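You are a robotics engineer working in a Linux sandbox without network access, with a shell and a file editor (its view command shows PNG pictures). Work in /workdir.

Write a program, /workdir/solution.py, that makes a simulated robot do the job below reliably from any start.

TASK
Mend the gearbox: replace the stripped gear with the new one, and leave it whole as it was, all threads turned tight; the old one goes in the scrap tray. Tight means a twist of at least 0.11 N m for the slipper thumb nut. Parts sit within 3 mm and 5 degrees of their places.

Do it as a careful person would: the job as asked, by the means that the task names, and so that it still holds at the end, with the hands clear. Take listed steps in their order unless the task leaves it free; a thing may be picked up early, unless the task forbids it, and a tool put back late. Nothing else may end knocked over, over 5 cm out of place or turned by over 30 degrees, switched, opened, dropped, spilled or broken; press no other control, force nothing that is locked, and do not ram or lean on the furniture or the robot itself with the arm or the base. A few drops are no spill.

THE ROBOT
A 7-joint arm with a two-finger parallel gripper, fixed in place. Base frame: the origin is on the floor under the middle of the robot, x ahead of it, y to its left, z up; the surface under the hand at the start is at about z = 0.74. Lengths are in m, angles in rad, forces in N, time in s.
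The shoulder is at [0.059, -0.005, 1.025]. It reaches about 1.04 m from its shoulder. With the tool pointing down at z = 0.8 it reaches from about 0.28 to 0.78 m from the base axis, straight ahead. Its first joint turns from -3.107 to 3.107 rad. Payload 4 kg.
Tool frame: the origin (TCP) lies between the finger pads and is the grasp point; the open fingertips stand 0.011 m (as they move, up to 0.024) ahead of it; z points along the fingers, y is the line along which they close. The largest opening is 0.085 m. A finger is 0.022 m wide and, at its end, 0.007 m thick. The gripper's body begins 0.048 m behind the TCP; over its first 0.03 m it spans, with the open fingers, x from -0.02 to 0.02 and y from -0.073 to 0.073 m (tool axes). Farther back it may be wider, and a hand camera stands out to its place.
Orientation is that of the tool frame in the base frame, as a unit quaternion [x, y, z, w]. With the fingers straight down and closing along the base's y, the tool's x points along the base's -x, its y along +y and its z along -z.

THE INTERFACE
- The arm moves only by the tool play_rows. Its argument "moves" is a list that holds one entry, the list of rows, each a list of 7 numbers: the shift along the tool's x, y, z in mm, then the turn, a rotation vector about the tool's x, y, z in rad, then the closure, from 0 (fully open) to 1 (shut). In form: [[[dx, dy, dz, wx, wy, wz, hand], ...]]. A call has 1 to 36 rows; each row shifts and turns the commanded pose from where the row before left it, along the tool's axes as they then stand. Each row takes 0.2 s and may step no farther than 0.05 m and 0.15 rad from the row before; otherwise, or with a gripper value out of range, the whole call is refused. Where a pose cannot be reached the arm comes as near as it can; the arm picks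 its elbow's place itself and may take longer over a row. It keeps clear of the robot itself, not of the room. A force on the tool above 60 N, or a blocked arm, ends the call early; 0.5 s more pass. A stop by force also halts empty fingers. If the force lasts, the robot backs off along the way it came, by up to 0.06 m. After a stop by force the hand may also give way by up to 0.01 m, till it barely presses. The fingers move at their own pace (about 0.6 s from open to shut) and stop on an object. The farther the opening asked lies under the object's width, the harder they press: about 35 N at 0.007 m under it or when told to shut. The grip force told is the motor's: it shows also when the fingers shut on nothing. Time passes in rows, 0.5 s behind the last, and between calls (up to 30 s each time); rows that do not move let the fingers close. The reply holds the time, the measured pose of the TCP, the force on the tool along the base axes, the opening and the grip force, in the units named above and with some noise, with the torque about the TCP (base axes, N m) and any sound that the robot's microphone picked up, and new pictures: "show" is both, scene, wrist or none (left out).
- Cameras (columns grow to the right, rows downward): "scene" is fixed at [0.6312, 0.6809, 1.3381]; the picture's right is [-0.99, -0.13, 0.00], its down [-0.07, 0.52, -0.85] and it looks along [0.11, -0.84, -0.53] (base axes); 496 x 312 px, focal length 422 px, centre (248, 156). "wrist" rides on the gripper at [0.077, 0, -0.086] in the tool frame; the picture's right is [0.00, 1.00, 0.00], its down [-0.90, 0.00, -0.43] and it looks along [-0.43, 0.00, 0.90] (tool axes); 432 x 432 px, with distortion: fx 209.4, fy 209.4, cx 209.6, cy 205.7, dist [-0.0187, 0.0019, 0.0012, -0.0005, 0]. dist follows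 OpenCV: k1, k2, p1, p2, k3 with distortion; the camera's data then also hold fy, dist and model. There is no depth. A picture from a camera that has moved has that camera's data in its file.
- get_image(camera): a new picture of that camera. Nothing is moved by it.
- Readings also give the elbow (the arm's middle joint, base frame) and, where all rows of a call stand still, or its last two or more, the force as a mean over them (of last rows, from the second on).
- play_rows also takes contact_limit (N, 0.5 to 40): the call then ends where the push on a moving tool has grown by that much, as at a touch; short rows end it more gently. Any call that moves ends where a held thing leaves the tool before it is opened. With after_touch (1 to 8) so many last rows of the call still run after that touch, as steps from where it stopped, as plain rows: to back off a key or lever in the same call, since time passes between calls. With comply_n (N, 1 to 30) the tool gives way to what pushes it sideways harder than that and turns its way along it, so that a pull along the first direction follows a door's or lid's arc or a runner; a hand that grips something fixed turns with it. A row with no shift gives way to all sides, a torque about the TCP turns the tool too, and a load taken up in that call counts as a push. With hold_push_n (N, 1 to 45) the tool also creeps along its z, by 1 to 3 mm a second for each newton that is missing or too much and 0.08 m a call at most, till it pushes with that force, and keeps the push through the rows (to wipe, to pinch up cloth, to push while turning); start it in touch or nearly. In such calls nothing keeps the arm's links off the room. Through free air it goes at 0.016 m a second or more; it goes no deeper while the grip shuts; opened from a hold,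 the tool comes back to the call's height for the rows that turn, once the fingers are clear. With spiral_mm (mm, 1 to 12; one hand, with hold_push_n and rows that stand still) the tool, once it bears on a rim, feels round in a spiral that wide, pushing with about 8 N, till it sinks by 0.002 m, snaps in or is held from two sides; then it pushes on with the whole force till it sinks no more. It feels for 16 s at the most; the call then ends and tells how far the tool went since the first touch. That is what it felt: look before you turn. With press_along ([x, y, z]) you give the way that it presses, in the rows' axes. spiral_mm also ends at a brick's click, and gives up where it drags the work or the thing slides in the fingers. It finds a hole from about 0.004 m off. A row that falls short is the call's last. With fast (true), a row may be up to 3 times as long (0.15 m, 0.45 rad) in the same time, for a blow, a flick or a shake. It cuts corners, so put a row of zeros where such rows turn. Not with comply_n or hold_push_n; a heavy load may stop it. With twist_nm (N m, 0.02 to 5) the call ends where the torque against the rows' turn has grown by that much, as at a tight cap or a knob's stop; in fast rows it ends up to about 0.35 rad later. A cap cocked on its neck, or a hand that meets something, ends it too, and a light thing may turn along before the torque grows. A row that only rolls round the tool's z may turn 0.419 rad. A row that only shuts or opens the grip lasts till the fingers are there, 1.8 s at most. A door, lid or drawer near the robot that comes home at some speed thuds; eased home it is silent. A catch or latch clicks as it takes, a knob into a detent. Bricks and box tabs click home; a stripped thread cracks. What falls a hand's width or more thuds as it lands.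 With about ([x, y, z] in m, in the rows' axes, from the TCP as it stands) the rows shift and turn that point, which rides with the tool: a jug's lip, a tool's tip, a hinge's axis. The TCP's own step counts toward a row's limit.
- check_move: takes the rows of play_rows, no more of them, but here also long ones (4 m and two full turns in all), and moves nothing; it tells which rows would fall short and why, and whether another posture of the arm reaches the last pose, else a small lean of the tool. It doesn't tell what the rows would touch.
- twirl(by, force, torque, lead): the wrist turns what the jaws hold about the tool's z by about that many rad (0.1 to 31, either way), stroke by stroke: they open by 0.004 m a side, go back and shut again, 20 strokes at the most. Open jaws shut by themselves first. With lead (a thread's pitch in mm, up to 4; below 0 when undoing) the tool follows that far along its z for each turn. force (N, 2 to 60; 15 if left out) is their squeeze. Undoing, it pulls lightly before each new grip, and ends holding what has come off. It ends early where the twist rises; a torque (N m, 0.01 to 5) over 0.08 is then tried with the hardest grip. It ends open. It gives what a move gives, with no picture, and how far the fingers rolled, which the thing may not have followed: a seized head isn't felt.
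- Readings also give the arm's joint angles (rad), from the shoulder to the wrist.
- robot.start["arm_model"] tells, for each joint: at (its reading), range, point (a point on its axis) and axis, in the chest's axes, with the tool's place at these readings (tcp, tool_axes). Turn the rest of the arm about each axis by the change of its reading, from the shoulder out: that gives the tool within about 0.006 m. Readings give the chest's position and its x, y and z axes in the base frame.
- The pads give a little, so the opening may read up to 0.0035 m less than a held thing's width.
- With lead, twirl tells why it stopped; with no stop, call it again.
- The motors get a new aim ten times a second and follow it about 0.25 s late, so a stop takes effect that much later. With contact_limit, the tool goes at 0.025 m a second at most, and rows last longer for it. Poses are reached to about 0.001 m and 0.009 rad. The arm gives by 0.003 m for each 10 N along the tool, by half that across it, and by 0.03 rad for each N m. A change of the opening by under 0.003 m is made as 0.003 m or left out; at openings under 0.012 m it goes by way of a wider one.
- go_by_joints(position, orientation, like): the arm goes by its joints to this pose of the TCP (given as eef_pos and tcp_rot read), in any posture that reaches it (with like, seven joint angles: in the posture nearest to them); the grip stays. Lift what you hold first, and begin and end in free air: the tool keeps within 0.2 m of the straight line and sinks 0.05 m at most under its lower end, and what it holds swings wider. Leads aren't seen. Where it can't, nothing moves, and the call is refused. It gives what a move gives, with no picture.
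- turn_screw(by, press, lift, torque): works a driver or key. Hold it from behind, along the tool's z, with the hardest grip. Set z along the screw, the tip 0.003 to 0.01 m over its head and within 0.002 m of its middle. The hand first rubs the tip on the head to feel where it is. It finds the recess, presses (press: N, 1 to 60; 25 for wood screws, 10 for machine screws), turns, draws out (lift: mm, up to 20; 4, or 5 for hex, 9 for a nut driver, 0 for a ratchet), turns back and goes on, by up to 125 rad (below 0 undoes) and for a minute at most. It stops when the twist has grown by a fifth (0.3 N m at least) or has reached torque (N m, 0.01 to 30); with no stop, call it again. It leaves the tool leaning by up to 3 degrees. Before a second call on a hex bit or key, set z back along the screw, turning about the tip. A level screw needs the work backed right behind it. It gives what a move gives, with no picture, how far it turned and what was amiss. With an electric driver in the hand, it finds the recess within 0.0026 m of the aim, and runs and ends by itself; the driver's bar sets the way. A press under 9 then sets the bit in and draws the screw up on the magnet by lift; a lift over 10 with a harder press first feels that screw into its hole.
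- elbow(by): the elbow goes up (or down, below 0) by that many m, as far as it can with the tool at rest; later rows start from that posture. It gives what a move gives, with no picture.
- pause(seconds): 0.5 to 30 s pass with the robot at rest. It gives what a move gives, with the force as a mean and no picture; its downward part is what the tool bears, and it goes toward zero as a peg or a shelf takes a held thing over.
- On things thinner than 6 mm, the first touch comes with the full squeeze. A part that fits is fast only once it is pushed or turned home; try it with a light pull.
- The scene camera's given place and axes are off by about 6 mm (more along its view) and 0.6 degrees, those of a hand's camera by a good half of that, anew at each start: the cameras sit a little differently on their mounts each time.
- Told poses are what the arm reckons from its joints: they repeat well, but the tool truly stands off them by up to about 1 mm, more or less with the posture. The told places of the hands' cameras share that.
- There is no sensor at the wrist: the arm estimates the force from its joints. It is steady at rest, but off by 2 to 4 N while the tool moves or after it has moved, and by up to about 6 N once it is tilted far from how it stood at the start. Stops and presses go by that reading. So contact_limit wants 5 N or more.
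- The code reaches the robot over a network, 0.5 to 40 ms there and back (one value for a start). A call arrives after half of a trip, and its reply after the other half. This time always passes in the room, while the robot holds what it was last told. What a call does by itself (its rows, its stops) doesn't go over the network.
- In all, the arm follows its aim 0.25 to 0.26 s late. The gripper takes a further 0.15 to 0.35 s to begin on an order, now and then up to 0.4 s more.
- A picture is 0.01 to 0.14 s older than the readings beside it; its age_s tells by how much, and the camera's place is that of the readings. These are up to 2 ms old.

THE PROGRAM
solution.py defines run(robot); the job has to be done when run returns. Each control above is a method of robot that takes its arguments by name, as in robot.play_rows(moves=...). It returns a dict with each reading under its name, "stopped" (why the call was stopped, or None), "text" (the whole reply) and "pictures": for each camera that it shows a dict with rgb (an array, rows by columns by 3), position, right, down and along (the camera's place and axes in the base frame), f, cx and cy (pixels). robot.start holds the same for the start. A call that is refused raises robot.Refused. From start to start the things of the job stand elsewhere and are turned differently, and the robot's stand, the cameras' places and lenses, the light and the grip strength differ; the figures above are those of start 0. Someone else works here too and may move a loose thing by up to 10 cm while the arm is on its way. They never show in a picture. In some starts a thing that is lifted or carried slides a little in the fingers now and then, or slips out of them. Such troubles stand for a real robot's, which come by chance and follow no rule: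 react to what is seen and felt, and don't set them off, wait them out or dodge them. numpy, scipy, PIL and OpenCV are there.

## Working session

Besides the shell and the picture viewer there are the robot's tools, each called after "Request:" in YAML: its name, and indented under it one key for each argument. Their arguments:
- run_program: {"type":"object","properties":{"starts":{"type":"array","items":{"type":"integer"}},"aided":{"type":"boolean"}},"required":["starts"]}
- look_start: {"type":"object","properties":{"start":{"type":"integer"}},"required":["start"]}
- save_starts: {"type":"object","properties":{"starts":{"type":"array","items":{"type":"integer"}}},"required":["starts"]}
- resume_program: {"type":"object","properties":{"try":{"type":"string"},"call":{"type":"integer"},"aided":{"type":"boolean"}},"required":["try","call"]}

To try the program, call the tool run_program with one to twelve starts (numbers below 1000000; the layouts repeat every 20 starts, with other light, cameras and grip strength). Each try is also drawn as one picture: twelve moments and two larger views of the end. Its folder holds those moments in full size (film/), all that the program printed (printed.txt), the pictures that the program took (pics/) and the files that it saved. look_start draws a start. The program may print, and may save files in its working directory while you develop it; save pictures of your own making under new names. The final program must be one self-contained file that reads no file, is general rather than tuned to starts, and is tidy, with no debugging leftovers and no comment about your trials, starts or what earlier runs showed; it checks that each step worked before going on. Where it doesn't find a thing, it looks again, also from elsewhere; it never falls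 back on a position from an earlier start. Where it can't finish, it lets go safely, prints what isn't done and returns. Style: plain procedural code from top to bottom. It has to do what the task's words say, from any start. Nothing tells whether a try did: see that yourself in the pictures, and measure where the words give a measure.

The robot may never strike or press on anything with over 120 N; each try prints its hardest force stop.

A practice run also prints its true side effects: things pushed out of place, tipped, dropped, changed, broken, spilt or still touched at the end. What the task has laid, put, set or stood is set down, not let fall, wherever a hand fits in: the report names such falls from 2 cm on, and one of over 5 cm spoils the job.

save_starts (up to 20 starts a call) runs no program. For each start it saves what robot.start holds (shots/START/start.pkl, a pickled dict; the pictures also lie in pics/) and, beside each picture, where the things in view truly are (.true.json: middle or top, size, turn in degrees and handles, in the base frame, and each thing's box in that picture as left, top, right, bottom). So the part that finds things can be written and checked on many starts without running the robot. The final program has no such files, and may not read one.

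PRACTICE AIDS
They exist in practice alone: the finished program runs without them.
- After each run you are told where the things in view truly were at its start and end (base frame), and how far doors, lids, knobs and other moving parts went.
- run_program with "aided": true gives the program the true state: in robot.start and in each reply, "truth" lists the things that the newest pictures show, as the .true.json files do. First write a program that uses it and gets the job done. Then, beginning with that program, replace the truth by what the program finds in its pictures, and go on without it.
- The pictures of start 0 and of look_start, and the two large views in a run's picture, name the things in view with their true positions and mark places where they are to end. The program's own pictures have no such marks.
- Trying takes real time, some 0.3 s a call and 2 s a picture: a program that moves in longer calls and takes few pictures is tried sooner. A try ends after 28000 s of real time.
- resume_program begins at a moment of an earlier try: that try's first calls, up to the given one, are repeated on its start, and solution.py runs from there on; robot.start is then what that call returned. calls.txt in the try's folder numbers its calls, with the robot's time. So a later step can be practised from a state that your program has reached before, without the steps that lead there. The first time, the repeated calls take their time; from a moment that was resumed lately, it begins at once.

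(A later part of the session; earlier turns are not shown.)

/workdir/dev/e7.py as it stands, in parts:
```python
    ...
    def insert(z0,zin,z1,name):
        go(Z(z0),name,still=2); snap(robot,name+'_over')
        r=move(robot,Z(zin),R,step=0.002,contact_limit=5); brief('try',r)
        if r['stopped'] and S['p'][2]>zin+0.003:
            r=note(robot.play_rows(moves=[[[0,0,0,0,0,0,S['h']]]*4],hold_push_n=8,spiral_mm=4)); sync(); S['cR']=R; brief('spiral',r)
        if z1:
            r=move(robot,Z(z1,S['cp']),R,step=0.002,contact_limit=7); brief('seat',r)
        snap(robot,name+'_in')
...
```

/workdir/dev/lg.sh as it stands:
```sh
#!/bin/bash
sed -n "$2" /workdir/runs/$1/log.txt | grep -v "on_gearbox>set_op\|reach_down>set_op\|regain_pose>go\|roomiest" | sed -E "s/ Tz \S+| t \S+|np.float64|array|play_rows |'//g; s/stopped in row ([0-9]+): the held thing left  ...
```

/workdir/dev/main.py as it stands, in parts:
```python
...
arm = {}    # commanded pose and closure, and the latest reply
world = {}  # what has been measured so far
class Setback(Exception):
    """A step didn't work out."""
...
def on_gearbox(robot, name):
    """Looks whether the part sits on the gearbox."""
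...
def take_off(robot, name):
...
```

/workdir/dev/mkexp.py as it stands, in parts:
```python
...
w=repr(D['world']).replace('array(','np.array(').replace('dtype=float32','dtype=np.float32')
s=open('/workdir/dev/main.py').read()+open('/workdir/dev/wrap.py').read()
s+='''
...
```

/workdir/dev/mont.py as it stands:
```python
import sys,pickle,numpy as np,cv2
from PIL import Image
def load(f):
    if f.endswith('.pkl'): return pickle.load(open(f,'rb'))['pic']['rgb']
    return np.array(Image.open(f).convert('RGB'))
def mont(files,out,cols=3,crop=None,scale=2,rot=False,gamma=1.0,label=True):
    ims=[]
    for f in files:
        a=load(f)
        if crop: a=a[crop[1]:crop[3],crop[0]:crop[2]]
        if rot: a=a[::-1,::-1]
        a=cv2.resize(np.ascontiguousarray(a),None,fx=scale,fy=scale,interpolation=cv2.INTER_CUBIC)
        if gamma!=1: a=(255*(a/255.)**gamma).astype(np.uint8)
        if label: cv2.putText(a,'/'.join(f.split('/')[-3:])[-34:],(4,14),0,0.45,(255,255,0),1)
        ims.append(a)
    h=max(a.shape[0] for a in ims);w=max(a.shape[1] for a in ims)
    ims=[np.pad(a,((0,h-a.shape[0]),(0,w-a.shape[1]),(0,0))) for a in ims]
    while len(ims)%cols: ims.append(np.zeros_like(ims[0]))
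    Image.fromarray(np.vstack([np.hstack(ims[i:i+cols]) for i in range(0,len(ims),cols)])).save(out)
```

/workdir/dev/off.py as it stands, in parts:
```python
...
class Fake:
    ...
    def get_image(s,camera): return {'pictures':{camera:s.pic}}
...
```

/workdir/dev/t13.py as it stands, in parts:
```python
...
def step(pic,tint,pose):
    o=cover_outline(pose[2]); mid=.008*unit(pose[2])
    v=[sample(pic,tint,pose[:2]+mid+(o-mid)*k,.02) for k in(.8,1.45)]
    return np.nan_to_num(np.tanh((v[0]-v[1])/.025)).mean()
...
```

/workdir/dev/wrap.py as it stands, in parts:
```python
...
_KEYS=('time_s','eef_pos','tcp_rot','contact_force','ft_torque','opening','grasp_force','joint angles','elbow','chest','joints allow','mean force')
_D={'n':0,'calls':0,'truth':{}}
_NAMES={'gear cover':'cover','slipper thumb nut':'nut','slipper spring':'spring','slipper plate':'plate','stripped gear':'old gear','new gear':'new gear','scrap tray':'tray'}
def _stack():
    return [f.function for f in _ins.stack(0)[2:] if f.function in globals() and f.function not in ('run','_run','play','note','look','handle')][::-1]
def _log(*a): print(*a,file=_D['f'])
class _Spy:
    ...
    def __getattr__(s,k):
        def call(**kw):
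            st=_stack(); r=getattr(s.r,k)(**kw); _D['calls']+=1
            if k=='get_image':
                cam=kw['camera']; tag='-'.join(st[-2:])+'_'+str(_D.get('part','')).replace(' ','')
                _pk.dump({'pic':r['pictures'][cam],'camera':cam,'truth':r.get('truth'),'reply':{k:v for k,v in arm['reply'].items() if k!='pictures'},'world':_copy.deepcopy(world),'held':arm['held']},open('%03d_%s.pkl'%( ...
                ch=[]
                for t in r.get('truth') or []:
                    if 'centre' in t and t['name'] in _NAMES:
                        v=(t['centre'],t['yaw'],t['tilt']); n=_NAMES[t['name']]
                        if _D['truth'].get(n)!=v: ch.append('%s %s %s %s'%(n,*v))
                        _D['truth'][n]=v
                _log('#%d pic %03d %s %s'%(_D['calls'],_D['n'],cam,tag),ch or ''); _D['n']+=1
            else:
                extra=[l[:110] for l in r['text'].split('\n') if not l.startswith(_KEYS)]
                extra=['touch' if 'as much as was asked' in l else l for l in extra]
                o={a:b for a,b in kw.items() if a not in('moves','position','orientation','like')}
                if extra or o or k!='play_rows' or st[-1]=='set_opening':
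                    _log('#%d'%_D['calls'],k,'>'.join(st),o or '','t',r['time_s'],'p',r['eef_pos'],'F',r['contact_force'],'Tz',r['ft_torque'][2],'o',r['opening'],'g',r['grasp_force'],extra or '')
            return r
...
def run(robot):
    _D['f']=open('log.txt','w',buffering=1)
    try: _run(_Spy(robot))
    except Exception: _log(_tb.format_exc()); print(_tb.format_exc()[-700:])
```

```bash
cd /workdir; dev/lg.sh 017_start18 '1,80p' 230 | grep -v "reach_for_nut"; python - <<'E'
import sys; sys.path.insert(0,'dev')
from mont import mont
import glob
a=sorted(glob.glob('runs/017_start18/*.pkl')); print(a)
b=sorted(glob.glob('runs/016_start38/*inspect*nut.pkl'))
mont([[f for f in a if 'inspect' in f][-1],b[-1]],'m1.png',2,crop=(150,50,270,170),scale=4)
E
```

```text
#1 exp>set_opening  p [0.6316, 0.0517, 0.9799] F [-1.2, -0.6, -0.7] o 0.0504 g 0.0 
#2 pic 000 wrist exp-truth_ [new gear [0.64, 0.05, 0.815] -90.0 0, plate [0.64, 0.049, 0.823] -90.0 0, spring [0.64, 0.05, 0.835] -90.0 0, nut [0.52, 0.06, 0.745] 118.0 180, cover [0.48, 0.172, 0.767] -90.0 0, old gear [0.63, -0.1
#8 pic 001 wrist locate-candidates_ 
#9 pic 002 scene locate-candidates_ 
#13 pic 003 wrist inspect-view_from_ 
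   inspect nut {xy: ([519.65,  59.27]), foot: (0.0), fit: np.float32(952.21), heading: (-90.01)}
#18 exp>pick_up>reach_down>move {contact_limit: 8} p [0.5199, 0.0591, 0.765] F [-0.2, -1.3, 0.4] o 0.0331 g 0.1 
#19 exp>pick_up>grip>set_opening  p [0.5199, 0.0591, 0.765] F [-0.5, -1.0, -0.1] o 0.0199 g 40.7 
   ahead 0.17 turn -180.0
#20 pic 004 wrist exp-truth_ [nut [0.52, 0.06, 0.746] 118.0 180]
#24 exp>put_on>touch_down>move {contact_limit: 6} p [0.6402, 0.049, 0.8663] F [-0.4, 0.1, 0.8] o 0.0199 g 40.7 [touch]
    touch_down -5.4
#25 exp>put_on>bear_down {hold_push_n: 6} p [0.6404, 0.0489, 0.8663] F [-1.8, -0.1, 5.3] o 0.0199 g 40.9 
#26 twirl exp>put_on>tighten_nut>twirl {by: 13, lead: 0.8, force: 30, torque: 0.22} p [0.6397, 0.0501, 0.8663] F [-0.2, -0.4, -0.8] o 0.0295 g 0.1 [fingers rolled: 13.003, strokes: 6]
#32 twirl exp>put_on>tighten_nut>twirl {by: 13, lead: 0.8, force: 30, torque: 0.22} p [0.6391, 0.0509, 0.8702] F [-0.3, -1.3, -0.1] o 0.0295 g 0.1 [fingers rolled: 13.003, strokes: 6]
#38 twirl exp>put_on>tighten_nut>twirl {by: 13, lead: 0.8, force: 30, torque: 0.22} p [0.6398, 0.0506, 0.8684] F [-0.2, -1.0, -0.9] o 0.0295 g 0.0 [fingers rolled: 13.003, strokes: 6]
#44 twirl exp>put_on>tighten_nut>twirl {by: 13, lead: 0.8, force: 30, torque: 0.22} p [0.6397, 0.0503, 0.8668] F [0.6, -0.9, 0.7] o 0.0295 g 0.1 [fingers rolled: 13.003, strokes: 6]
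#50 twirl exp>put_on>tighten_nut>twirl {by: 13, lead: 0.8, force: 30, torque: 0.22} p [0.6388, 0.0511, 0.8675] F [0.4, 0.1, 0.2] o 0.0295 g 0.1 [fingers rolled: 13.003, strokes: 6]
#56 twirl exp>put_on>tighten_nut>twirl {by: 13, lead: 0.8, force: 30, torque: 0.22} p [0.6402, 0.0503, 0.8672] F [0.4, -0.3, -0.5] o 0.0307 g 0.0 [fingers rolled: 13.003, strokes: 6]
#62 twirl exp>put_on>tighten_nut>twirl {by: 13, lead: 0.8, force: 30, torque: 0.22} p [0.6389, 0.0497, 0.8659] F [0.0, -1.0, 0.1] o 0.0307 g 0.1 [fingers rolled: 13.003, strokes: 6]
#68 twirl exp>put_on>tighten_nut>twirl {by: 13, lead: 0.8, force: 30, torque: 0.22} p [0.6388, 0.0491, 0.8663] F [-0.8, -2.0, -0.3] o 0.0295 g 0.1 [fingers rolled: 13.003, strokes: 6]
   !! #73 put_on it doesnt come tight [0.6402, 0.0495, 0.8669] 0.0324 0.1 None []
#74 pic 005 wrist exp-truth_ [new gear [0.64, 0.05, 0.815] -92.0 0, plate [0.64, 0.05, 0.823] -93.0 0, spring [0.641, 0.051, 0.835] -128.0 0, nut [0.64, 0.049, 0.847] -78.0 180]
['runs/017_start18/000_exp-truth_.pkl', 'runs/017_start18/001_locate-candidates_.pkl', 'runs/017_start18/002_locate-candidates_.pkl', 'runs/017_start18/003_inspect-view_from_.pkl', 'runs/017_start18/004_exp-truth_.pkl', 'runs/017_start18/005_exp-truth_.pkl']
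```

View /workdir/m1.png

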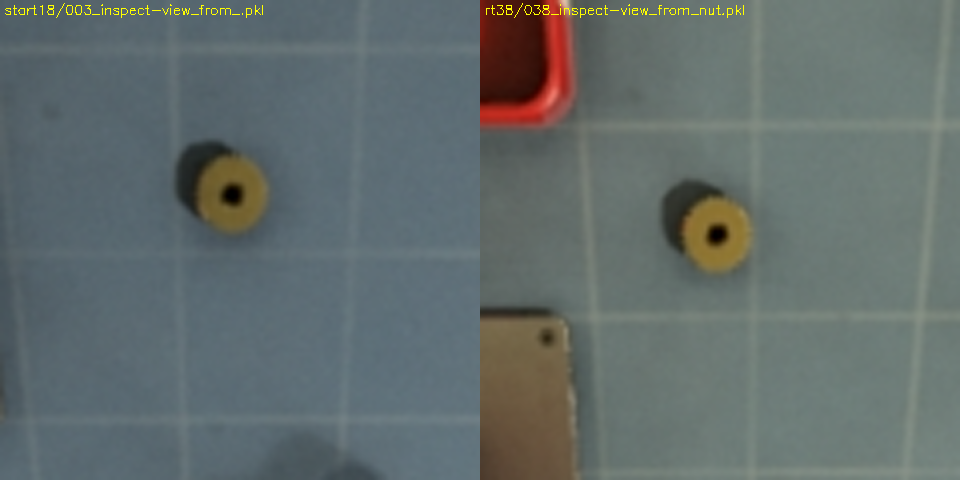

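```bash
cd /workdir; python - <<'E'
s=open('dev/wrap.py').read()
s=s.replace("""            st=_stack(); r=getattr(s.r,k)(**kw); _D['calls']+=1
""","""            st=_stack(); drop=False
            if k=='play_rows' and len(kw)==1 and arm['held'] in _DROP and st[-1]=='move' and _D['drops']<_DROP.get('max',4) and not any('tip' in x for x in st):
                rows=kw['moves'][0]; w=[np.hypot(x[0],x[1])>1 for x in rows]
                if _D['rng'].random()<_DROP[arm['held']]*(sum(w)+_DROP.get('vertical',.15)*len(rows)):
                    j=int(_D['rng'].integers(max(len(rows)-3,1))); rows=[list(x) for x in rows[:j+4]]
                    for x in rows[j:]: x[6]=1-(arm['reply']['opening']+.012)/.085
                    kw=dict(moves=[rows+[[0]*6+[rows[-1][6]]]*3]); drop=True; _D['drops']+=1
            r=getattr(s.r,k)(**kw); _D['calls']+=1
            if drop:
                r['stopped']='the held thing left the tool'; t=s.r.get_image(camera='scene')['truth']; _D['calls']+=1
                t=[(np.round((np.array(x['centre'])-np.r_[world['shaft'],.74])*1e3).tolist(),x['tilt']) for x in t if 'centre' in x and _NAMES.get(x['name'])==arm['held']]
                print('DROP',_D['calls'],arm['held'],st[0],np.round((np.array(r['eef_pos'])-np.r_[world['shaft'],.74])*1e3),t); _log('   DROP',t)
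""")
s=s.replace("_D={'n':0,","_DROP={}\n_D={'drops':0,'n':0,")
s=s.replace("    _D['f']=open(","    _D['rng']=np.random.default_rng(int(robot.start['pictures']['scene']['rgb'].sum())+_DROP.get('seed',0))\n    _D['f']=open(")
open('dev/wrap.py','w').write(s)
E
cat > dev/x4.py <<'E'
_DROP.update({'nut':1,'plate':1,'spring':1,'max':99,'vertical':0})
def _run0(robot): pass
def handle(robot,name,step):
    world['blocked']=[]
    if name=='cover' and step.__name__=='park':
        on_gearbox(robot,name); take_off(robot,name); step(robot,name); return
    if step.__name__!='park': raise Setback('end')
    on_gearbox(robot,name); take_off(robot,name)
    try: step(robot,name)
    except Setback: pass
E
cat dev/main.py dev/wrap.py dev/x4.py > solution.py; python -c "import solution"
```

```text
(no output)
```

Request:
run_program:
  starts: [45,46,47,48,49,50,51,52]
  aided: true

```text
start 45: the program ran to its end; ended at 353 s after 107 calls; force stops 0; side effects: none; picture: runs/018_start45/film.png
truly, at the start (base frame, m): new gear middle [0.625, 0.105, 0.761], turned -90.0 degrees; slipper plate middle [0.64, -0.05, 0.823], turned -90.0 degrees; slipper thumb nut middle [0.64, -0.05, 0.847], turned -90.0 degrees; gear cover middle [0.64, -0.058, 0.828], turned -90.0 degrees; stripped gear middle [0.64, -0.05, 0.815], turned -90.0 degrees; scrap tray top [0.63, -0.235, 0.744], turned -90.0 degrees
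truly, at the end (base frame, m): new gear middle [0.625, 0.105, 0.761], turned -90.0 degrees; slipper plate middle [0.581, 0.008, 0.749], turned -86.0 degrees; slipper spring middle [0.573, -0.041, 0.746], turned -2.0 degrees; slipper thumb nut middle [0.559, -0.023, 0.745], turned 137.0 degrees; gear cover middle [0.506, -0.078, 0.767], turned -90.0 degrees; stripped gear middle [0.64, -0.05, 0.815], turned -90.0 degrees; scrap tray top [0.63, -0.235, 0.744], turned -90.0 degrees; scrap tray middle [0.63, -0.235, 0.754], turned -90.0 degrees
DROP 70 nut park [-75.  61. 150.] [([-82.0, 27.0, 5.0], 0)]
DROP 86 spring park [-90.  73. 150.] [([-68.0, 9.0, 6.0], 90)]
DROP 102 plate park [-100.   91.  152.] [([-60.0, 58.0, 9.0], 14)]
Stopped: end. Not done: scrap the old gear, put on the new gear, put on the plate, put on the spring, put on the nut, put on the cover

start 46: the program ran to its end; ended at 385 s after 113 calls; force stops 0; side effects: none; picture: runs/018_start46/film.png
truly, at the start (base frame, m): new gear middle [0.575, 0.205, 0.761], turned -90.0 degrees; slipper plate middle [0.59, 0.05, 0.823], turned -90.0 degrees; slipper thumb nut middle [0.59, 0.05, 0.847], turned -90.0 degrees; gear cover middle [0.59, 0.042, 0.828], turned -90.0 degrees; stripped gear middle [0.59, 0.05, 0.815], turned -90.0 degrees; scrap tray top [0.58, -0.135, 0.744], turned -90.0 degrees
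truly, at the end (base frame, m): new gear middle [0.575, 0.205, 0.761], turned -90.0 degrees; slipper plate middle [0.505, 0.124, 0.745], turned -91.0 degrees; slipper spring middle [0.513, 0.094, 0.746], turned -94.0 degrees; slipper thumb nut middle [0.494, 0.067, 0.745], turned -155.0 degrees; gear cover middle [0.465, -0.01, 0.767], turned -90.0 degrees; stripped gear middle [0.59, 0.05, 0.815], turned -90.0 degrees; scrap tray top [0.58, -0.135, 0.744], turned -90.0 degrees; scrap tray middle [0.58, -0.135, 0.754], turned -90.0 degrees
DROP 76 nut park [-89.  38. 150.] [([-96.0, 16.0, 5.0], 0)]
DROP 92 spring park [-116.   68.  149.] [([-77.0, 43.0, 6.0], 0)]
DROP 108 plate park [-112.   98.  151.] [([-85.0, 73.0, 5.0], 0)]
Stopped: end. Not done: scrap the old gear, put on the new gear, put on the plate, put on the spring, put on the nut, put on the cover

start 47: the program ran to its end; ended at 345 s after 107 calls; force stops 0; side effects: none; picture: runs/018_start47/film.png
truly, at the start (base frame, m): new gear middle [0.675, 0.155, 0.761], turned -90.0 degrees; slipper plate middle [0.69, 0.0, 0.823], turned -90.0 degrees; slipper thumb nut middle [0.69, 0.0, 0.847], turned -90.0 degrees; gear cover middle [0.69, -0.008, 0.828], turned -90.0 degrees; stripped gear middle [0.69, 0.0, 0.815], turned -90.0 degrees; scrap tray top [0.68, -0.185, 0.744], turned -90.0 degrees
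truly, at the end (base frame, m): new gear middle [0.675, 0.155, 0.761], turned -90.0 degrees; slipper plate middle [0.59, 0.052, 0.746], turned 114.0 degrees; slipper spring middle [0.617, 0.075, 0.746], turned -90.0 degrees; slipper thumb nut middle [0.578, -0.066, 0.745], turned 141.0 degrees; gear cover middle [0.552, 0.001, 0.767], turned -86.0 degrees; stripped gear middle [0.69, 0.0, 0.815], turned -90.0 degrees; scrap tray top [0.68, -0.185, 0.744], turned -90.0 degrees; scrap tray middle [0.68, -0.185, 0.754], turned -90.0 degrees; leaflet middle [0.866, 0.111, 0.873], turned -86.0 degrees
DROP 70 nut park [-61. -47. 150.] [([-112.0, -66.0, 5.0], 0)]
DROP 86 spring park [-98.  97. 150.] [([-73.0, 75.0, 6.0], 0)]
DROP 102 plate park [-68.  63. 152.] [([-100.0, 52.0, 6.0], 180)]
Stopped: end. Not done: scrap the old gear, put on the new gear, put on the plate, put on the spring, put on the nut, put on the cover

start 48: the program ran to its end; ended at 307 s after 71 calls; force stops 0; side effects: none; picture: runs/018_start48/film.png
truly, at the start (base frame, m): new gear middle [0.725, 0.205, 0.761], turned -90.0 degrees; slipper plate middle [0.74, 0.05, 0.823], turned -90.0 degrees; slipper spring middle [0.74, 0.05, 0.835], turned -90.0 degrees; slipper thumb nut middle [0.74, 0.05, 0.847], turned -90.0 degrees; gear cover middle [0.74, 0.042, 0.828], turned -90.0 degrees; stripped gear middle [0.74, 0.05, 0.815], turned -90.0 degrees; scrap tray top [0.635, 0.083, 0.744], turned -84.0 degrees
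truly, at the end (base frame, m): new gear middle [0.725, 0.205, 0.761], turned -90.0 degrees; slipper plate middle [0.74, 0.05, 0.823], turned -90.0 degrees; slipper thumb nut middle [0.74, 0.05, 0.852], turned 131.0 degrees; gear cover middle [0.584, -0.058, 0.767], turned -90.0 degrees; stripped gear middle [0.74, 0.05, 0.815], turned -90.0 degrees; scrap tray top [0.635, 0.083, 0.744], turned -84.0 degrees; scrap tray middle [0.635, 0.083, 0.754], turned -84.0 degrees
DROP 66 nut take_off [ -1.   0. 150.] [([-1.0, 1.0, 112.0], 0)]
Stopped: it isn't in the fingers. Not done: park the nut, park the spring, park the plate, scrap the old gear, put on the new gear, put on the plate, put on the spring, put on the nut, put on the cover

start 49: the program ran to its end; ended at 351 s after 107 calls; force stops 0; side effects: none; picture: runs/018_start49/film.png
truly, at the start (base frame, m): new gear middle [0.725, 0.105, 0.761], turned -90.0 degrees; slipper plate middle [0.74, -0.05, 0.823], turned -90.0 degrees; slipper thumb nut middle [0.74, -0.05, 0.847], turned -90.0 degrees; gear cover middle [0.74, -0.058, 0.828], turned -90.0 degrees; stripped gear middle [0.74, -0.05, 0.815], turned -90.0 degrees; scrap tray top [0.73, -0.235, 0.744], turned -90.0 degrees
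truly, at the end (base frame, m): new gear middle [0.725, 0.105, 0.761], turned -90.0 degrees; slipper plate middle [0.594, -0.117, 0.745], turned -89.0 degrees; slipper spring middle [0.606, 0.06, 0.746], turned 109.0 degrees; slipper thumb nut middle [0.64, -0.126, 0.745], turned 143.0 degrees; gear cover middle [0.608, -0.03, 0.767], turned -89.0 degrees; stripped gear middle [0.74, -0.05, 0.815], turned -90.0 degrees; scrap tray top [0.73, -0.235, 0.744], turned -90.0 degrees; scrap tray middle [0.73, -0.235, 0.754], turned -90.0 degrees
DROP 70 nut park [-107.  -83.  150.] [([-100.0, -76.0, 5.0], 0)]
DROP 86 spring park [-80.  98. 150.] [([-134.0, 110.0, 6.0], 90)]
DROP 102 plate park [-161.  -73.  151.] [([-146.0, -67.0, 5.0], 0)]
Stopped: end. Not done: scrap the old gear, put on the new gear, put on the plate, put on the spring, put on the nut, put on the cover

start 50: the program ran to its end; ended at 357 s after 107 calls; force stops 0; side effects: none; picture: runs/018_start50/film.png
truly, at the start (base frame, m): new gear middle [0.575, 0.155, 0.761], turned -90.0 degrees; slipper plate middle [0.59, 0.0, 0.823], turned -90.0 degrees; slipper thumb nut middle [0.59, 0.0, 0.847], turned -90.0 degrees; gear cover middle [0.59, -0.008, 0.828], turned -90.0 degrees; stripped gear middle [0.59, 0.0, 0.815], turned -90.0 degrees; scrap tray top [0.58, -0.185, 0.744], turned -90.0 degrees
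truly, at the end (base frame, m): new gear middle [0.575, 0.155, 0.761], turned -90.0 degrees; slipper plate middle [0.466, 0.074, 0.745], turned -90.0 degrees; slipper spring middle [0.52, 0.047, 0.756], turned -90.0 degrees; slipper thumb nut middle [0.525, 0.045, 0.745], turned 82.0 degrees; gear cover middle [0.458, -0.036, 0.767], turned -90.0 degrees; stripped gear middle [0.59, 0.0, 0.815], turned -90.0 degrees; scrap tray top [0.58, -0.185, 0.744], turned -90.0 degrees; scrap tray middle [0.58, -0.185, 0.754], turned -90.0 degrees; leaflet middle [0.797, -0.091, 0.873], turned -75.0 degrees
DROP 70 nut park [-96.  66. 150.] [([-65.0, 45.0, 5.0], 0)]
DROP 86 spring park [-111.   77.  150.] [([-70.0, 47.0, 16.0], 0)]
DROP 102 plate park [-130.   77.  151.] [([-124.0, 74.0, 5.0], 0)]
Stopped: end. Not done: scrap the old gear, put on the new gear, put on the plate, put on the spring, put on the nut, put on the cover

start 51: the program ran to its end; ended at 345 s after 107 calls; force stops 0; side effects: none; picture: runs/018_start51/film.png
truly, at the start (base frame, m): new gear middle [0.575, 0.055, 0.761], turned -90.0 degrees; slipper plate middle [0.59, -0.1, 0.823], turned -90.0 degrees; slipper thumb nut middle [0.59, -0.1, 0.847], turned -90.0 degrees; gear cover middle [0.59, -0.108, 0.828], turned -90.0 degrees; stripped gear middle [0.59, -0.1, 0.815], turned -90.0 degrees; scrap tray top [0.58, -0.285, 0.744], turned -90.0 degrees; scrap tray middle [0.58, -0.285, 0.754], turned -90.0 degrees; leaflet middle [0.841, -0.131, 0.873], turned -109.0 degrees
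truly, at the end (base frame, m): new gear middle [0.575, 0.055, 0.761], turned -90.0 degrees; slipper plate middle [0.493, -0.043, 0.745], turned -90.0 degrees; slipper spring middle [0.371, -0.069, 0.746], turned -90.0 degrees; slipper thumb nut middle [0.529, -0.046, 0.745], turned 142.0 degrees; gear cover middle [0.46, -0.142, 0.767], turned -90.0 degrees; stripped gear middle [0.59, -0.1, 0.815], turned -90.0 degrees; scrap tray top [0.58, -0.285, 0.744], turned -90.0 degrees; scrap tray middle [0.58, -0.285, 0.754], turned -90.0 degrees; leaflet middle [0.841, -0.131, 0.873], turned -109.0 degrees
DROP 70 nut park [-102.   89.  150.] [([-61.0, 54.0, 5.0], 0)]
DROP 86 spring park [-63.  73. 150.] [([-219.0, 31.0, 6.0], 90)]
DROP 102 plate park [-119.   69.  151.] [([-97.0, 57.0, 5.0], 0)]
Stopped: end. Not done: scrap the old gear, put on the new gear, put on the plate, put on the spring, put on the nut, put on the cover

start 52: the program ran to its end; ended at 64 s after 43 calls; force stops 0; side effects: none; picture: runs/018_start52/film.png
truly, at the start (base frame, m): new gear middle [0.675, 0.155, 0.761], turned -90.0 degrees; slipper plate middle [0.69, 0.0, 0.823], turned -90.0 degrees; slipper thumb nut middle [0.69, 0.0, 0.847], turned -90.0 degrees; gear cover middle [0.69, -0.008, 0.828], turned -90.0 degrees; stripped gear middle [0.69, 0.0, 0.815], turned -90.0 degrees; scrap tray top [0.68, -0.185, 0.744], turned -90.0 degrees
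truly, at the end (base frame, m): new gear middle [0.675, 0.155, 0.761], turned -90.0 degrees; slipper plate middle [0.69, 0.0, 0.823], turned -90.0 degrees; slipper spring middle [0.69, 0.0, 0.835], turned -90.0 degrees; slipper thumb nut middle [0.69, 0.0, 0.847], turned -90.0 degrees; gear cover middle [0.603, 0.148, 0.759], turned 31.0 degrees; stripped gear middle [0.69, 0.0, 0.815], turned -90.0 degrees; scrap tray top [0.68, -0.185, 0.744], turned -90.0 degrees; scrap tray middle [0.68, -0.185, 0.754], turned -90.0 degrees
Stopped: it isn't in the fingers. Not done: park the cover, park the nut, park the spring, park the plate, scrap the old gear, put on the new gear, put on the plate, put on the spring, put on the nut, put on the cover
```

```bash
cd /workdir; ls; ls dev; ls runs | tail -30; wc -l dev/main.py; sed -n 1,420p dev/main.py
```

```text
dev
m1.png
m2.png
pics
runs
shots
solution.py
start0
calib.pkl
coverset.pkl
e1.py
e2.py
e3.py
e4.py
e5.py
e6.py
e7.py
lg.sh
lib0.py
main.py
mkexp.py
mont.py
off.py
sb.sh
t1.py
t10.py
t11.py
t12.py
t13.py
t14.py
t15.py
t16.py
t2.py
t3.py
t4.py
t5.py
t6.py
t7.py
t8.py
t9.py
v0.py
v1.py
wrap.py
x1.py
x2.py
x3.py
x4.py
014_start27
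014_start28
014_start29
014_start30
014_start31
014_start32
014_start33
015_start29
016_start26
016_start29
016_start34
016_start35
016_start36
016_start37
016_start38
016_start39
016_start40
016_start41
016_start42
016_start44
017_start18
018_start45
018_start46
018_start47
018_start48
018_start49
018_start50
018_start51
018_start52
w18
815 dev/main.py
"""Mend the gearbox: swap the stripped gear for the new one and put the rest back.

Lengths are in m. Heights are above the table, places are (x, y) in the base frame.
"""
import cv2
import numpy as np
from scipy.ndimage import gaussian_filter1d, map_coordinates
from scipy.optimize import least_squares
from scipy.spatial.transform import Rotation

# seat: height of the part's foot on the gearbox; reach: TCP above its foot when held;
# width: what the jaws read on it; gape: opening to pass round it; shut: opening to hold it;
# radius, face: its outline from above and the height of that over its foot.
PARTS = {
    "cover": dict(seat=0.061, reach=0.060, width=0.026, gape=0.045, shut=0.0,
                  radius=0.043, face=0.055),
    "nut": dict(seat=0.102, reach=0.0255, width=0.020, gape=0.033, shut=0.0,
                radius=0.010, face=0.010),
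    "spring": dict(seat=0.089, reach=0.027, width=0.012, gape=0.028, shut=0.007,
                   radius=0.006, face=0.012),
    "plate": dict(seat=0.078, reach=0.029, width=0.016, gape=0.030, shut=0.0,
                  radius=0.016, face=0.003),
    "old gear": dict(seat=0.0715, reach=0.0215, width=0.043, gape=0.056, shut=0.0,
                     radius=0.022, face=0.0063),
    "new gear": dict(seat=0.0715, reach=0.0215, width=0.043, gape=0.056, shut=0.0,
                     radius=0.022, face=0.0063),
}
# Bounds on (log R/G, log B/G, log brightness), each taken relative to the mat.
COLOURS = {
    "mat": ((-0.11, -0.17, -1.0), (0.12, 0.12, 0.45)),
    "black": ((-1.0, -1.0, -9.0), (1.0, 1.0, -0.7)),
    "purple": ((0.35, 0.1, -2.5), (9.0, 9.0, 0.3)),
    "tray": ((0.8, -0.7, -2.0), (9.0, 0.3, 0.5)),
    "nut": ((0.1, -1.3, -1.5), (0.5, -0.45, 1.0)),
    "spring": ((0.45, -0.5, -2.5), (9.0, 0.3, 0.6)),
    "plate": ((-9.0, -0.1, -2.5), (-0.6, 9.0, 0.3)),
    "old gear": ((0.2, -1.8, -1.5), (0.7, -0.65, 0.6)),
    "new gear": ((0.08, -0.35, 0.15), (0.35, 0.0, 9.0)),
}
# Weights on R, G, B that make each part brighter than what lies round it.
CONTRAST = {
    "nut": (0.5, 0.5, -1.0), "old gear": (0.5, 0.5, -1.0), "spring": (1.0, -0.5, -0.5),
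    "plate": (-1.0, 0.0, 1.0), "new gear": (0.4, 0.3, 0.3), "hole": (0.0, -1.0, 0.0),
}
SHAFT_TOP = 0.110
NUT_TOP = 0.112
NUT_HOLE = 0.003
NUT_PITCH = 0.0008
NUT_TRAVEL = 0.0047
COVER_TOP = 0.1155
COVER_SHAPE = (0.0255, 0.0083, 0.0335, 0.0125)  # wide end, nose, their distance, chimney
PINION = dict(distance=0.028, radius=0.008, top=0.080)
PEG_HEIGHT = 0.018
TRAY = dict(sides=(0.09, 0.12), floor=0.004, rim=0.028)
FINGERTIP = 0.024
FULL_OPENING = 0.085
CAMERA_AHEAD = 0.077
CARRY = 0.185
HOVER = 0.150
SURVEY = 0.360
CLEARANCE = 0.125
YAW_RANGE = (0.5, 5.7)
TOUCH_FORCE = 6
NUT_TORQUE = 0.22
COVER_PUSH = 29
TRIES = 6

CELL = 0.0015
GRID = np.dstack(np.meshgrid(np.arange(0.2, 1.0, CELL), np.arange(-0.55, 0.55, CELL),
                             indexing="ij"))
ROUND = np.linspace(0, 2 * np.pi, 48, endpoint=False)

arm = {}    # commanded pose and closure, and the latest reply
world = {}  # what has been measured so far


class Setback(Exception):
    """A step didn't work out."""


# ---------------------------------------------------------------- pictures

def unit(angle):
    return np.stack([np.cos(angle), np.sin(angle)], -1)


def at_height(xy, height):
    xy = np.asarray(xy, float)
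    return np.concatenate([xy, np.full(xy.shape[:-1] + (1,), world["table"] + height)], -1)


def project(pic, points, mount=None):
    """Pixels of base-frame points; mount is the camera's shift and turn from its told pose."""
    if mount is None:
        mount = world["mount"] if pic["camera"] == "wrist" else np.zeros(6)
    axes = Rotation.from_matrix(np.array([pic["right"], pic["down"], pic["along"]]).T)
    origin = pic["position"] + axes.apply(mount[:3])
    seen = (points - origin) @ (axes * Rotation.from_rotvec(mount[3:])).as_matrix()
    depth = np.maximum(seen[..., 2], 1e-6)
    x, y = np.clip(seen[..., 0] / depth, -2, 2), np.clip(seen[..., 1] / depth, -2, 2)
    k1, k2, p1, p2, k3 = pic.get("dist", np.zeros(5))
    r2 = x * x + y * y
    gain = 1 + r2 * (k1 + r2 * (k2 + r2 * k3))
    u = x * gain + 2 * p1 * x * y + p2 * (r2 + 2 * x * x)
    v = y * gain + 2 * p2 * x * y + p1 * (r2 + 2 * y * y)
    return np.stack([pic["cx"] + pic["f"] * u, pic["cy"] + pic.get("fy", pic["f"]) * v], -1)


def sample(pic, image, xy, height):
    """Values of a one-channel image at the given places."""
    uv = project(pic, at_height(xy, height))
    return map_coordinates(image, [uv[..., 1], uv[..., 0]], order=1, mode="nearest")


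def plan(pic, image, height):
    """The image as a map on GRID at that height, NaN where the picture ends."""
    uv = project(pic, at_height(GRID, height)).astype(np.float32)
    return cv2.remap(image, uv, None, cv2.INTER_LINEAR, borderValue=(np.nan,) * 4)


def look(robot, camera="wrist"):
    """A new picture, with its colours also given relative to the mat's."""
    pic = dict(robot.get_image(camera=camera)["pictures"][camera], camera=camera)
    pic["rgb"] = pic["rgb"].astype(np.float32)
    r, g, b = cv2.split(np.log(cv2.GaussianBlur(pic["rgb"], (0, 0), 0.7) + 6))
    tones = cv2.merge([r - g, b - g, (r + g + b) / 3])
    if camera not in world["mat"]:
        ahead = (np.abs(GRID - (0.55, 0.0)) < (0.2, 0.25)).all(-1)
        world["mat"][camera] = np.nanmedian(plan(pic, tones, 0)[ahead], axis=0)
    pic["tones"] = tones - world["mat"][camera]
    return pic


def coloured(tones, name):
    low, high = COLOURS[name]
    return ((tones > low) & (tones < high)).all(-1).astype(np.float32)


def contrast(pic, name):
    return pic["rgb"] @ np.float32(CONTRAST[name])


def share(pic, name, xy, radius, height):
    """How much of a circle round xy has the named colour."""
    return sample(pic, coloured(pic["tones"], name), xy + radius * unit(ROUND), height).mean()


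def disc(radius):
    side = 2 * int(radius / CELL) + 1
    return cv2.getStructuringElement(cv2.MORPH_ELLIPSE, (side, side))


def patches(pic, name, sides, height, gaps=0.002):
    """Middles of the patches of that colour and about that size, those ringed by mat first."""
    mask = coloured(plan(pic, pic["tones"], height), name).astype(np.uint8)
    mask = cv2.morphologyEx(mask, cv2.MORPH_CLOSE, disc(gaps))
    found = []
    for outline in cv2.findContours(mask, cv2.RETR_EXTERNAL, cv2.CHAIN_APPROX_NONE)[0]:
        (column, row), size, _ = cv2.minAreaRect(outline)
        size = (np.sort(size) + 1) * CELL
        if (size > 0.55 * np.array(sides)).all() and (size < 1.3 * np.array(sides) + 0.01).all():
            xy = GRID[0, 0] + CELL * np.array([row, column])
            found.append((share(pic, "mat", xy, sides[1] + 0.012, 0), xy))
    return [xy for ringed, xy in sorted(found, key=lambda f: -f[0]) if ringed > 0.3]


def search_circles(pic, near, span, circles):
    """The centre near a place that best fits circles (contrast, radius, height), and the fit."""
    steps = np.arange(-span, span + 1e-6, 0.001)
    centres = near + np.dstack(np.meshgrid(steps, steps)).reshape(-1, 1, 2)
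    fit = 0
    for name, radius, height in circles:
        inside, outside = (sample(pic, contrast(pic, name), centres + r * unit(ROUND[::2]), height)
                           for r in (radius - 0.0015, radius + 0.0015))
        fit = fit + np.tanh((inside - outside) / 25).mean(1) / len(circles)
    return centres[np.argmax(fit), 0], fit.max()


def fit_circle(pic, centre, name, radius, height):
    """Refines a circle's centre on its edge; also gives its radius and the edge's scatter."""
    image = contrast(pic, name)
    radii = radius + np.linspace(-0.002, 0.002, 41)[:, None]
    terms = np.c_[unit(ROUND), np.ones(len(ROUND))]
    for _ in range(3):
        rays = sample(pic, image, centre + radii[..., None] * unit(ROUND), height)
        slope = -gaussian_filter1d(rays, 4, axis=0, order=1, mode="nearest")
        peak = np.clip(slope - 0.5 * slope.max(0), 0, None) ** 2 + 1e-12
        edge = (peak * radii).sum(0) / peak.sum(0)
        weight = trust = np.clip(slope.max(0) / (abs(np.median(slope.max(0))) + 1e-6), 0.01, 1)
        for _ in range(6):
            fit = np.linalg.lstsq(terms * weight[:, None], edge * weight, rcond=None)[0]
            weight = trust / np.hypot(1, (edge - terms @ fit) / 0.0002)
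        centre = centre + fit[:2]
    return centre, fit[2], np.median(np.abs(edge - terms @ fit))


def nut_top(pic, near, span):
    """The middle of the nut on the gearbox, or None if it isn't there."""
    circles = [("hole", NUT_HOLE, NUT_TOP), ("nut", PARTS["nut"]["radius"], NUT_TOP)]
    centre, fit = search_circles(pic, near, span, circles)
    if fit < 0.62:
        return None
    return np.mean([fit_circle(pic, centre, *circle)[0] for circle in circles], axis=0)


def pinion_heading(pic, shaft):
    """The direction from the shaft to the pinion."""
    places = shaft + PINION["distance"] * unit(ROUND)
    gold = contrast(pic, "nut")
    level = sample(pic, gold, places[:, None] + 0.005 * unit(ROUND), PINION["top"])
    rough = places[np.argmax(np.percentile(level, 25, axis=1))]
    circle = ("nut", PINION["radius"], PINION["top"])
    centre = fit_circle(pic, search_circles(pic, rough, 0.004, [circle])[0], *circle)[0]
    return np.arctan2(*(centre - shaft)[::-1])


def rough_gearbox(pic):
    """Where purple and gold meet in the midst of the mat, or None."""
    tones = plan(pic, pic["tones"], PARTS["old gear"]["seat"])
    near = disc(0.04) / disc(0.04).sum()
    ring = disc(0.1) - np.pad(disc(0.085), (len(disc(0.1)) - len(disc(0.085))) // 2)
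    purple, gold = (cv2.filter2D(coloured(tones, c), -1, near) for c in ("purple", "nut"))
    ringed = cv2.filter2D(coloured(tones, "mat"), -1, ring / ring.sum())
    score = np.minimum(purple, 0.03) * gold * ringed
    best = np.unravel_index(np.argmax(score), score.shape)
    return GRID[best] if score[best] > 6e-4 and ringed[best] > 0.3 else None


def seen_on_mat(pic, image):
    """The image where it shows the mat, or the clear cover before it; NaN elsewhere."""
    mat = cv2.morphologyEx(coloured(pic["tones"], "mat"), cv2.MORPH_CLOSE, np.ones((5, 5)))
    return np.where(cv2.erode(mat, np.ones((5, 5)), borderValue=0), image, np.nan)


def greyed_places(pic):
    """Where the clear cover may be: it turns the blue of the mat behind it a little greyer."""
    grey = cv2.GaussianBlur(pic["tones"] @ np.float32([1, -0.5, 0.07]), (0, 0), 0.8)
    grey = seen_on_mat(pic, cv2.morphologyEx(grey, cv2.MORPH_OPEN, np.ones((4, 4))))
    places = GRID[::4, ::4].reshape(-1, 2)
    places = places[np.linalg.norm(places - pic["position"][:2], axis=1) < 0.25]
    inside, outside = (sample(pic, grey, places[:, None] + radius * unit(ROUND[::2]), 0.015)
                       for radius in (0.02, 0.045))
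    fit = np.nan_to_num(np.tanh((inside - outside) / 0.025)).mean(1)
    return [places[np.argmax(fit)]] if fit.max() > 0.62 else []


def cover_pose(pic, near):
    """The place of the cover's chimney and the heading of its nose, from its thin dark outlines."""
    shade = cv2.morphologyEx(pic["tones"][..., 2], cv2.MORPH_OPEN, np.ones((5, 5)))
    lines = cv2.morphologyEx(shade, cv2.MORPH_BLACKHAT,
                             cv2.getStructuringElement(cv2.MORPH_ELLIPSE, (7, 7)))
    lines = np.nan_to_num(seen_on_mat(pic, np.minimum(lines, 0.08)))
    wide, narrow, apart, chimney = COVER_SHAPE
    bend = np.arccos((wide - narrow) / apart)
    tip = (apart, 0) + narrow * unit(np.linspace(0, bend, 7))
    back = wide * unit(np.linspace(bend, np.pi, 30))
    half = np.r_[tip, np.linspace(tip[-1], back[0], 18)[1:-1], back]
    wall = np.r_[half, half * (1, -1)]
    pose = np.r_[near, np.pi]
    for span, turn, count in ((0.022, np.pi, 33), (0.004, 0.2, 17), (0.0008, 0.04, 9)):
        steps = np.linspace(-1, 1, count)
        places = pose[:2] + span * np.dstack(np.meshgrid(steps, steps)).reshape(-1, 1, 2)
        headings = pose[2] + turn * steps
        fit = sample(pic, lines, places + chimney * unit(ROUND), 0.045).mean(1) + [
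            2 * sample(pic, lines, places + wall @ unit(heading + np.array([0, np.pi / 2])),
                       0.02).mean(1) for heading in headings]
        row, column = np.unravel_index(np.argmax(fit), fit.shape)
        pose = np.r_[places[column, 0], headings[row]]
    return pose


# ---------------------------------------------------------------- moving

def note(reply):
    arm["reply"] = reply
    return reply


def tcp_place():
    return np.array(arm["reply"]["eef_pos"][:2])


def tcp_height():
    return arm["reply"]["eef_pos"][2] - world["table"]


def orientation(position, yaw):
    """Fingers down, leaning outward only as far as the arm's reach demands."""
    offset = position - arm["shoulder"]
    out = offset[:2] / np.linalg.norm(offset[:2])
    for lean in np.arange(0, 0.6, 0.005):
        wrist = offset - arm["hand"] * np.r_[np.sin(lean) * out, -np.cos(lean)]
        if np.linalg.norm(wrist) < arm["length"] - 0.012:
            break
    tilt = Rotation.from_rotvec(lean * np.array([out[1], -out[0], 0]))
    return tilt * Rotation.from_euler("yz", [np.pi, yaw])


def go_by_joints(robot, xy, height, yaw):
    position = at_height(xy, height)
    bearing = np.arctan2(*(position - arm["shoulder"])[1::-1])
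    note(robot.go_by_joints(position=position.tolist(),
                            orientation=orientation(position, yaw).as_quat().tolist(),
                            like=[bearing, 0.5, 0, 1.3, 0, 1.3, yaw - bearing - np.pi]))
    arm.update(position=position, yaw=yaw)


def check_hold():
    """Raises a Setback if the part that should be in the fingers isn't."""
    name, reply = arm["held"], arm["reply"]
    if name and (reply["grasp_force"] < 3 or abs(reply["opening"] - PARTS[name]["width"]) > 0.004):
        arm["held"] = None
        raise Setback("it isn't in the fingers")


def play(robot, rows, **options):
    """Plays rows of six numbers with the grip as it is, until one call is stopped."""
    rows = [[float(v) for v in row] + [arm["closure"]] for row in rows]
    for first in range(0, len(rows), 36):
        reply = note(robot.play_rows(moves=[rows[first:first + 36]], **options))
        if reply["stopped"]:
            break
    return reply


def carrying_height():
    """The TCP's height at which the fingers and what they hold pass over the gearbox."""
    return max(NUT_TOP + 0.01 + arm["reach"], HOVER) if arm["held"] else HOVER


def regain_pose(robot):
    """After a call that chose its own path: straight up, then back to a known pose."""
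    rise = max(carrying_height() - tcp_height(), 0)
    count = int(rise / 0.008) + 1
    shift = Rotation.from_quat(arm["reply"]["tcp_rot"]).inv().apply([0, 0, 1000 * rise / count])
    play(robot, [[*shift, 0, 0, 0]] * count)
    check_hold()
    go_by_joints(robot, tcp_place(), tcp_height(), arm["yaw"])
    check_hold()


def move(robot, xy, height, yaw=None, step=0.035, **options):
    """A straight move of the TCP that ends at rest; True unless a touch ended it."""
    if arm["position"] is None:
        regain_pose(robot)
    start, shift = arm["position"], at_height(xy, height) - arm["position"]
    turn = 0 if yaw is None else yaw - arm["yaw"]
    count = int(np.linalg.norm(shift) / step + abs(turn) / 0.12) + 1
    poses = [orientation(start + k * shift, arm["yaw"] + k * turn)
             for k in np.linspace(0, 1, count + 1)]
    rows = [np.r_[a.inv().apply(1000 * shift / count), (a.inv() * b).as_rotvec()]
            for a, b in zip(poses, poses[1:])]
    reply = play(robot, rows + [np.zeros(6)] * 2, **options)
    arm.update(position=start + shift, yaw=arm["yaw"] + turn)
    touched = "on the row's line" in (reply["stopped"] or "")
    if touched:
        arm["position"] = start + shift * ((reply["eef_pos"] - start) @ shift / (shift @ shift))
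    elif reply["stopped"] or "out of reach" in reply["text"]:
        arm["position"] = None
        check_hold()
        raise Setback(f"the move fell short ({reply['stopped'] or 'out of reach'})")
    check_hold()
    return not touched


def travel(robot, xy, height, yaw=None):
    """Up to the carrying height, across, and down again."""
    if arm["position"] is None:
        regain_pose(robot)
    here = arm["position"][:2]
    if np.linalg.norm(xy - here) > 0.005:
        level = max(carrying_height(), height, arm["position"][2] - world["table"])
        move(robot, here, level, step=0.01 if arm["held"] else 0.035)
        move(robot, xy, level, yaw, step=0.02 if arm["held"] else 0.035)
    move(robot, xy, height, yaw, step=0.02)


def touch_down(robot, xy, height):
    """Lowers the tool till it touches; gives how far above the expected height that was."""
    for _ in range(4):
        before = tcp_height()
        move(robot, xy, height - 0.012, step=0.002, contact_limit=TOUCH_FORCE)
        if tcp_height() < height + 0.002 or before - tcp_height() < 0.002:
            break
    return tcp_height() - height


def bear_down(robot, force, seconds, **options):
    """Pushes along the tool with that force; gives the reply's text."""
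    reply = play(robot, [np.zeros(6)] * int(5 * seconds), hold_push_n=force, **options)
    arm["position"] = None
    check_hold()
    return reply["text"]


def set_opening(robot, opening):
    arm["closure"] = float(np.clip(1 - opening / FULL_OPENING, 0, 1))
    play(robot, [np.zeros(6)])


def release(robot, opening):
    arm["held"] = None
    set_opening(robot, opening)


def camera_over(xy, yaw):
    """Where the TCP stands when the wrist camera is straight above xy."""
    return xy + CAMERA_AHEAD * unit(yaw)


# ---------------------------------------------------------------- finding things

def find_gearbox(robot):
    """The rough place of the gearbox's shaft, confirmed by the nut seen from above."""
    for view in ((0.5, 0.0), (0.55, -0.2), (0.55, 0.2), (0.4, -0.35), (0.4, 0.35)):
        go_by_joints(robot, view, SURVEY, np.pi / 2)
        for camera in ("wrist", "scene"):
            pic = look(robot, camera)
            rough = rough_gearbox(pic)
            if rough is not None:
```

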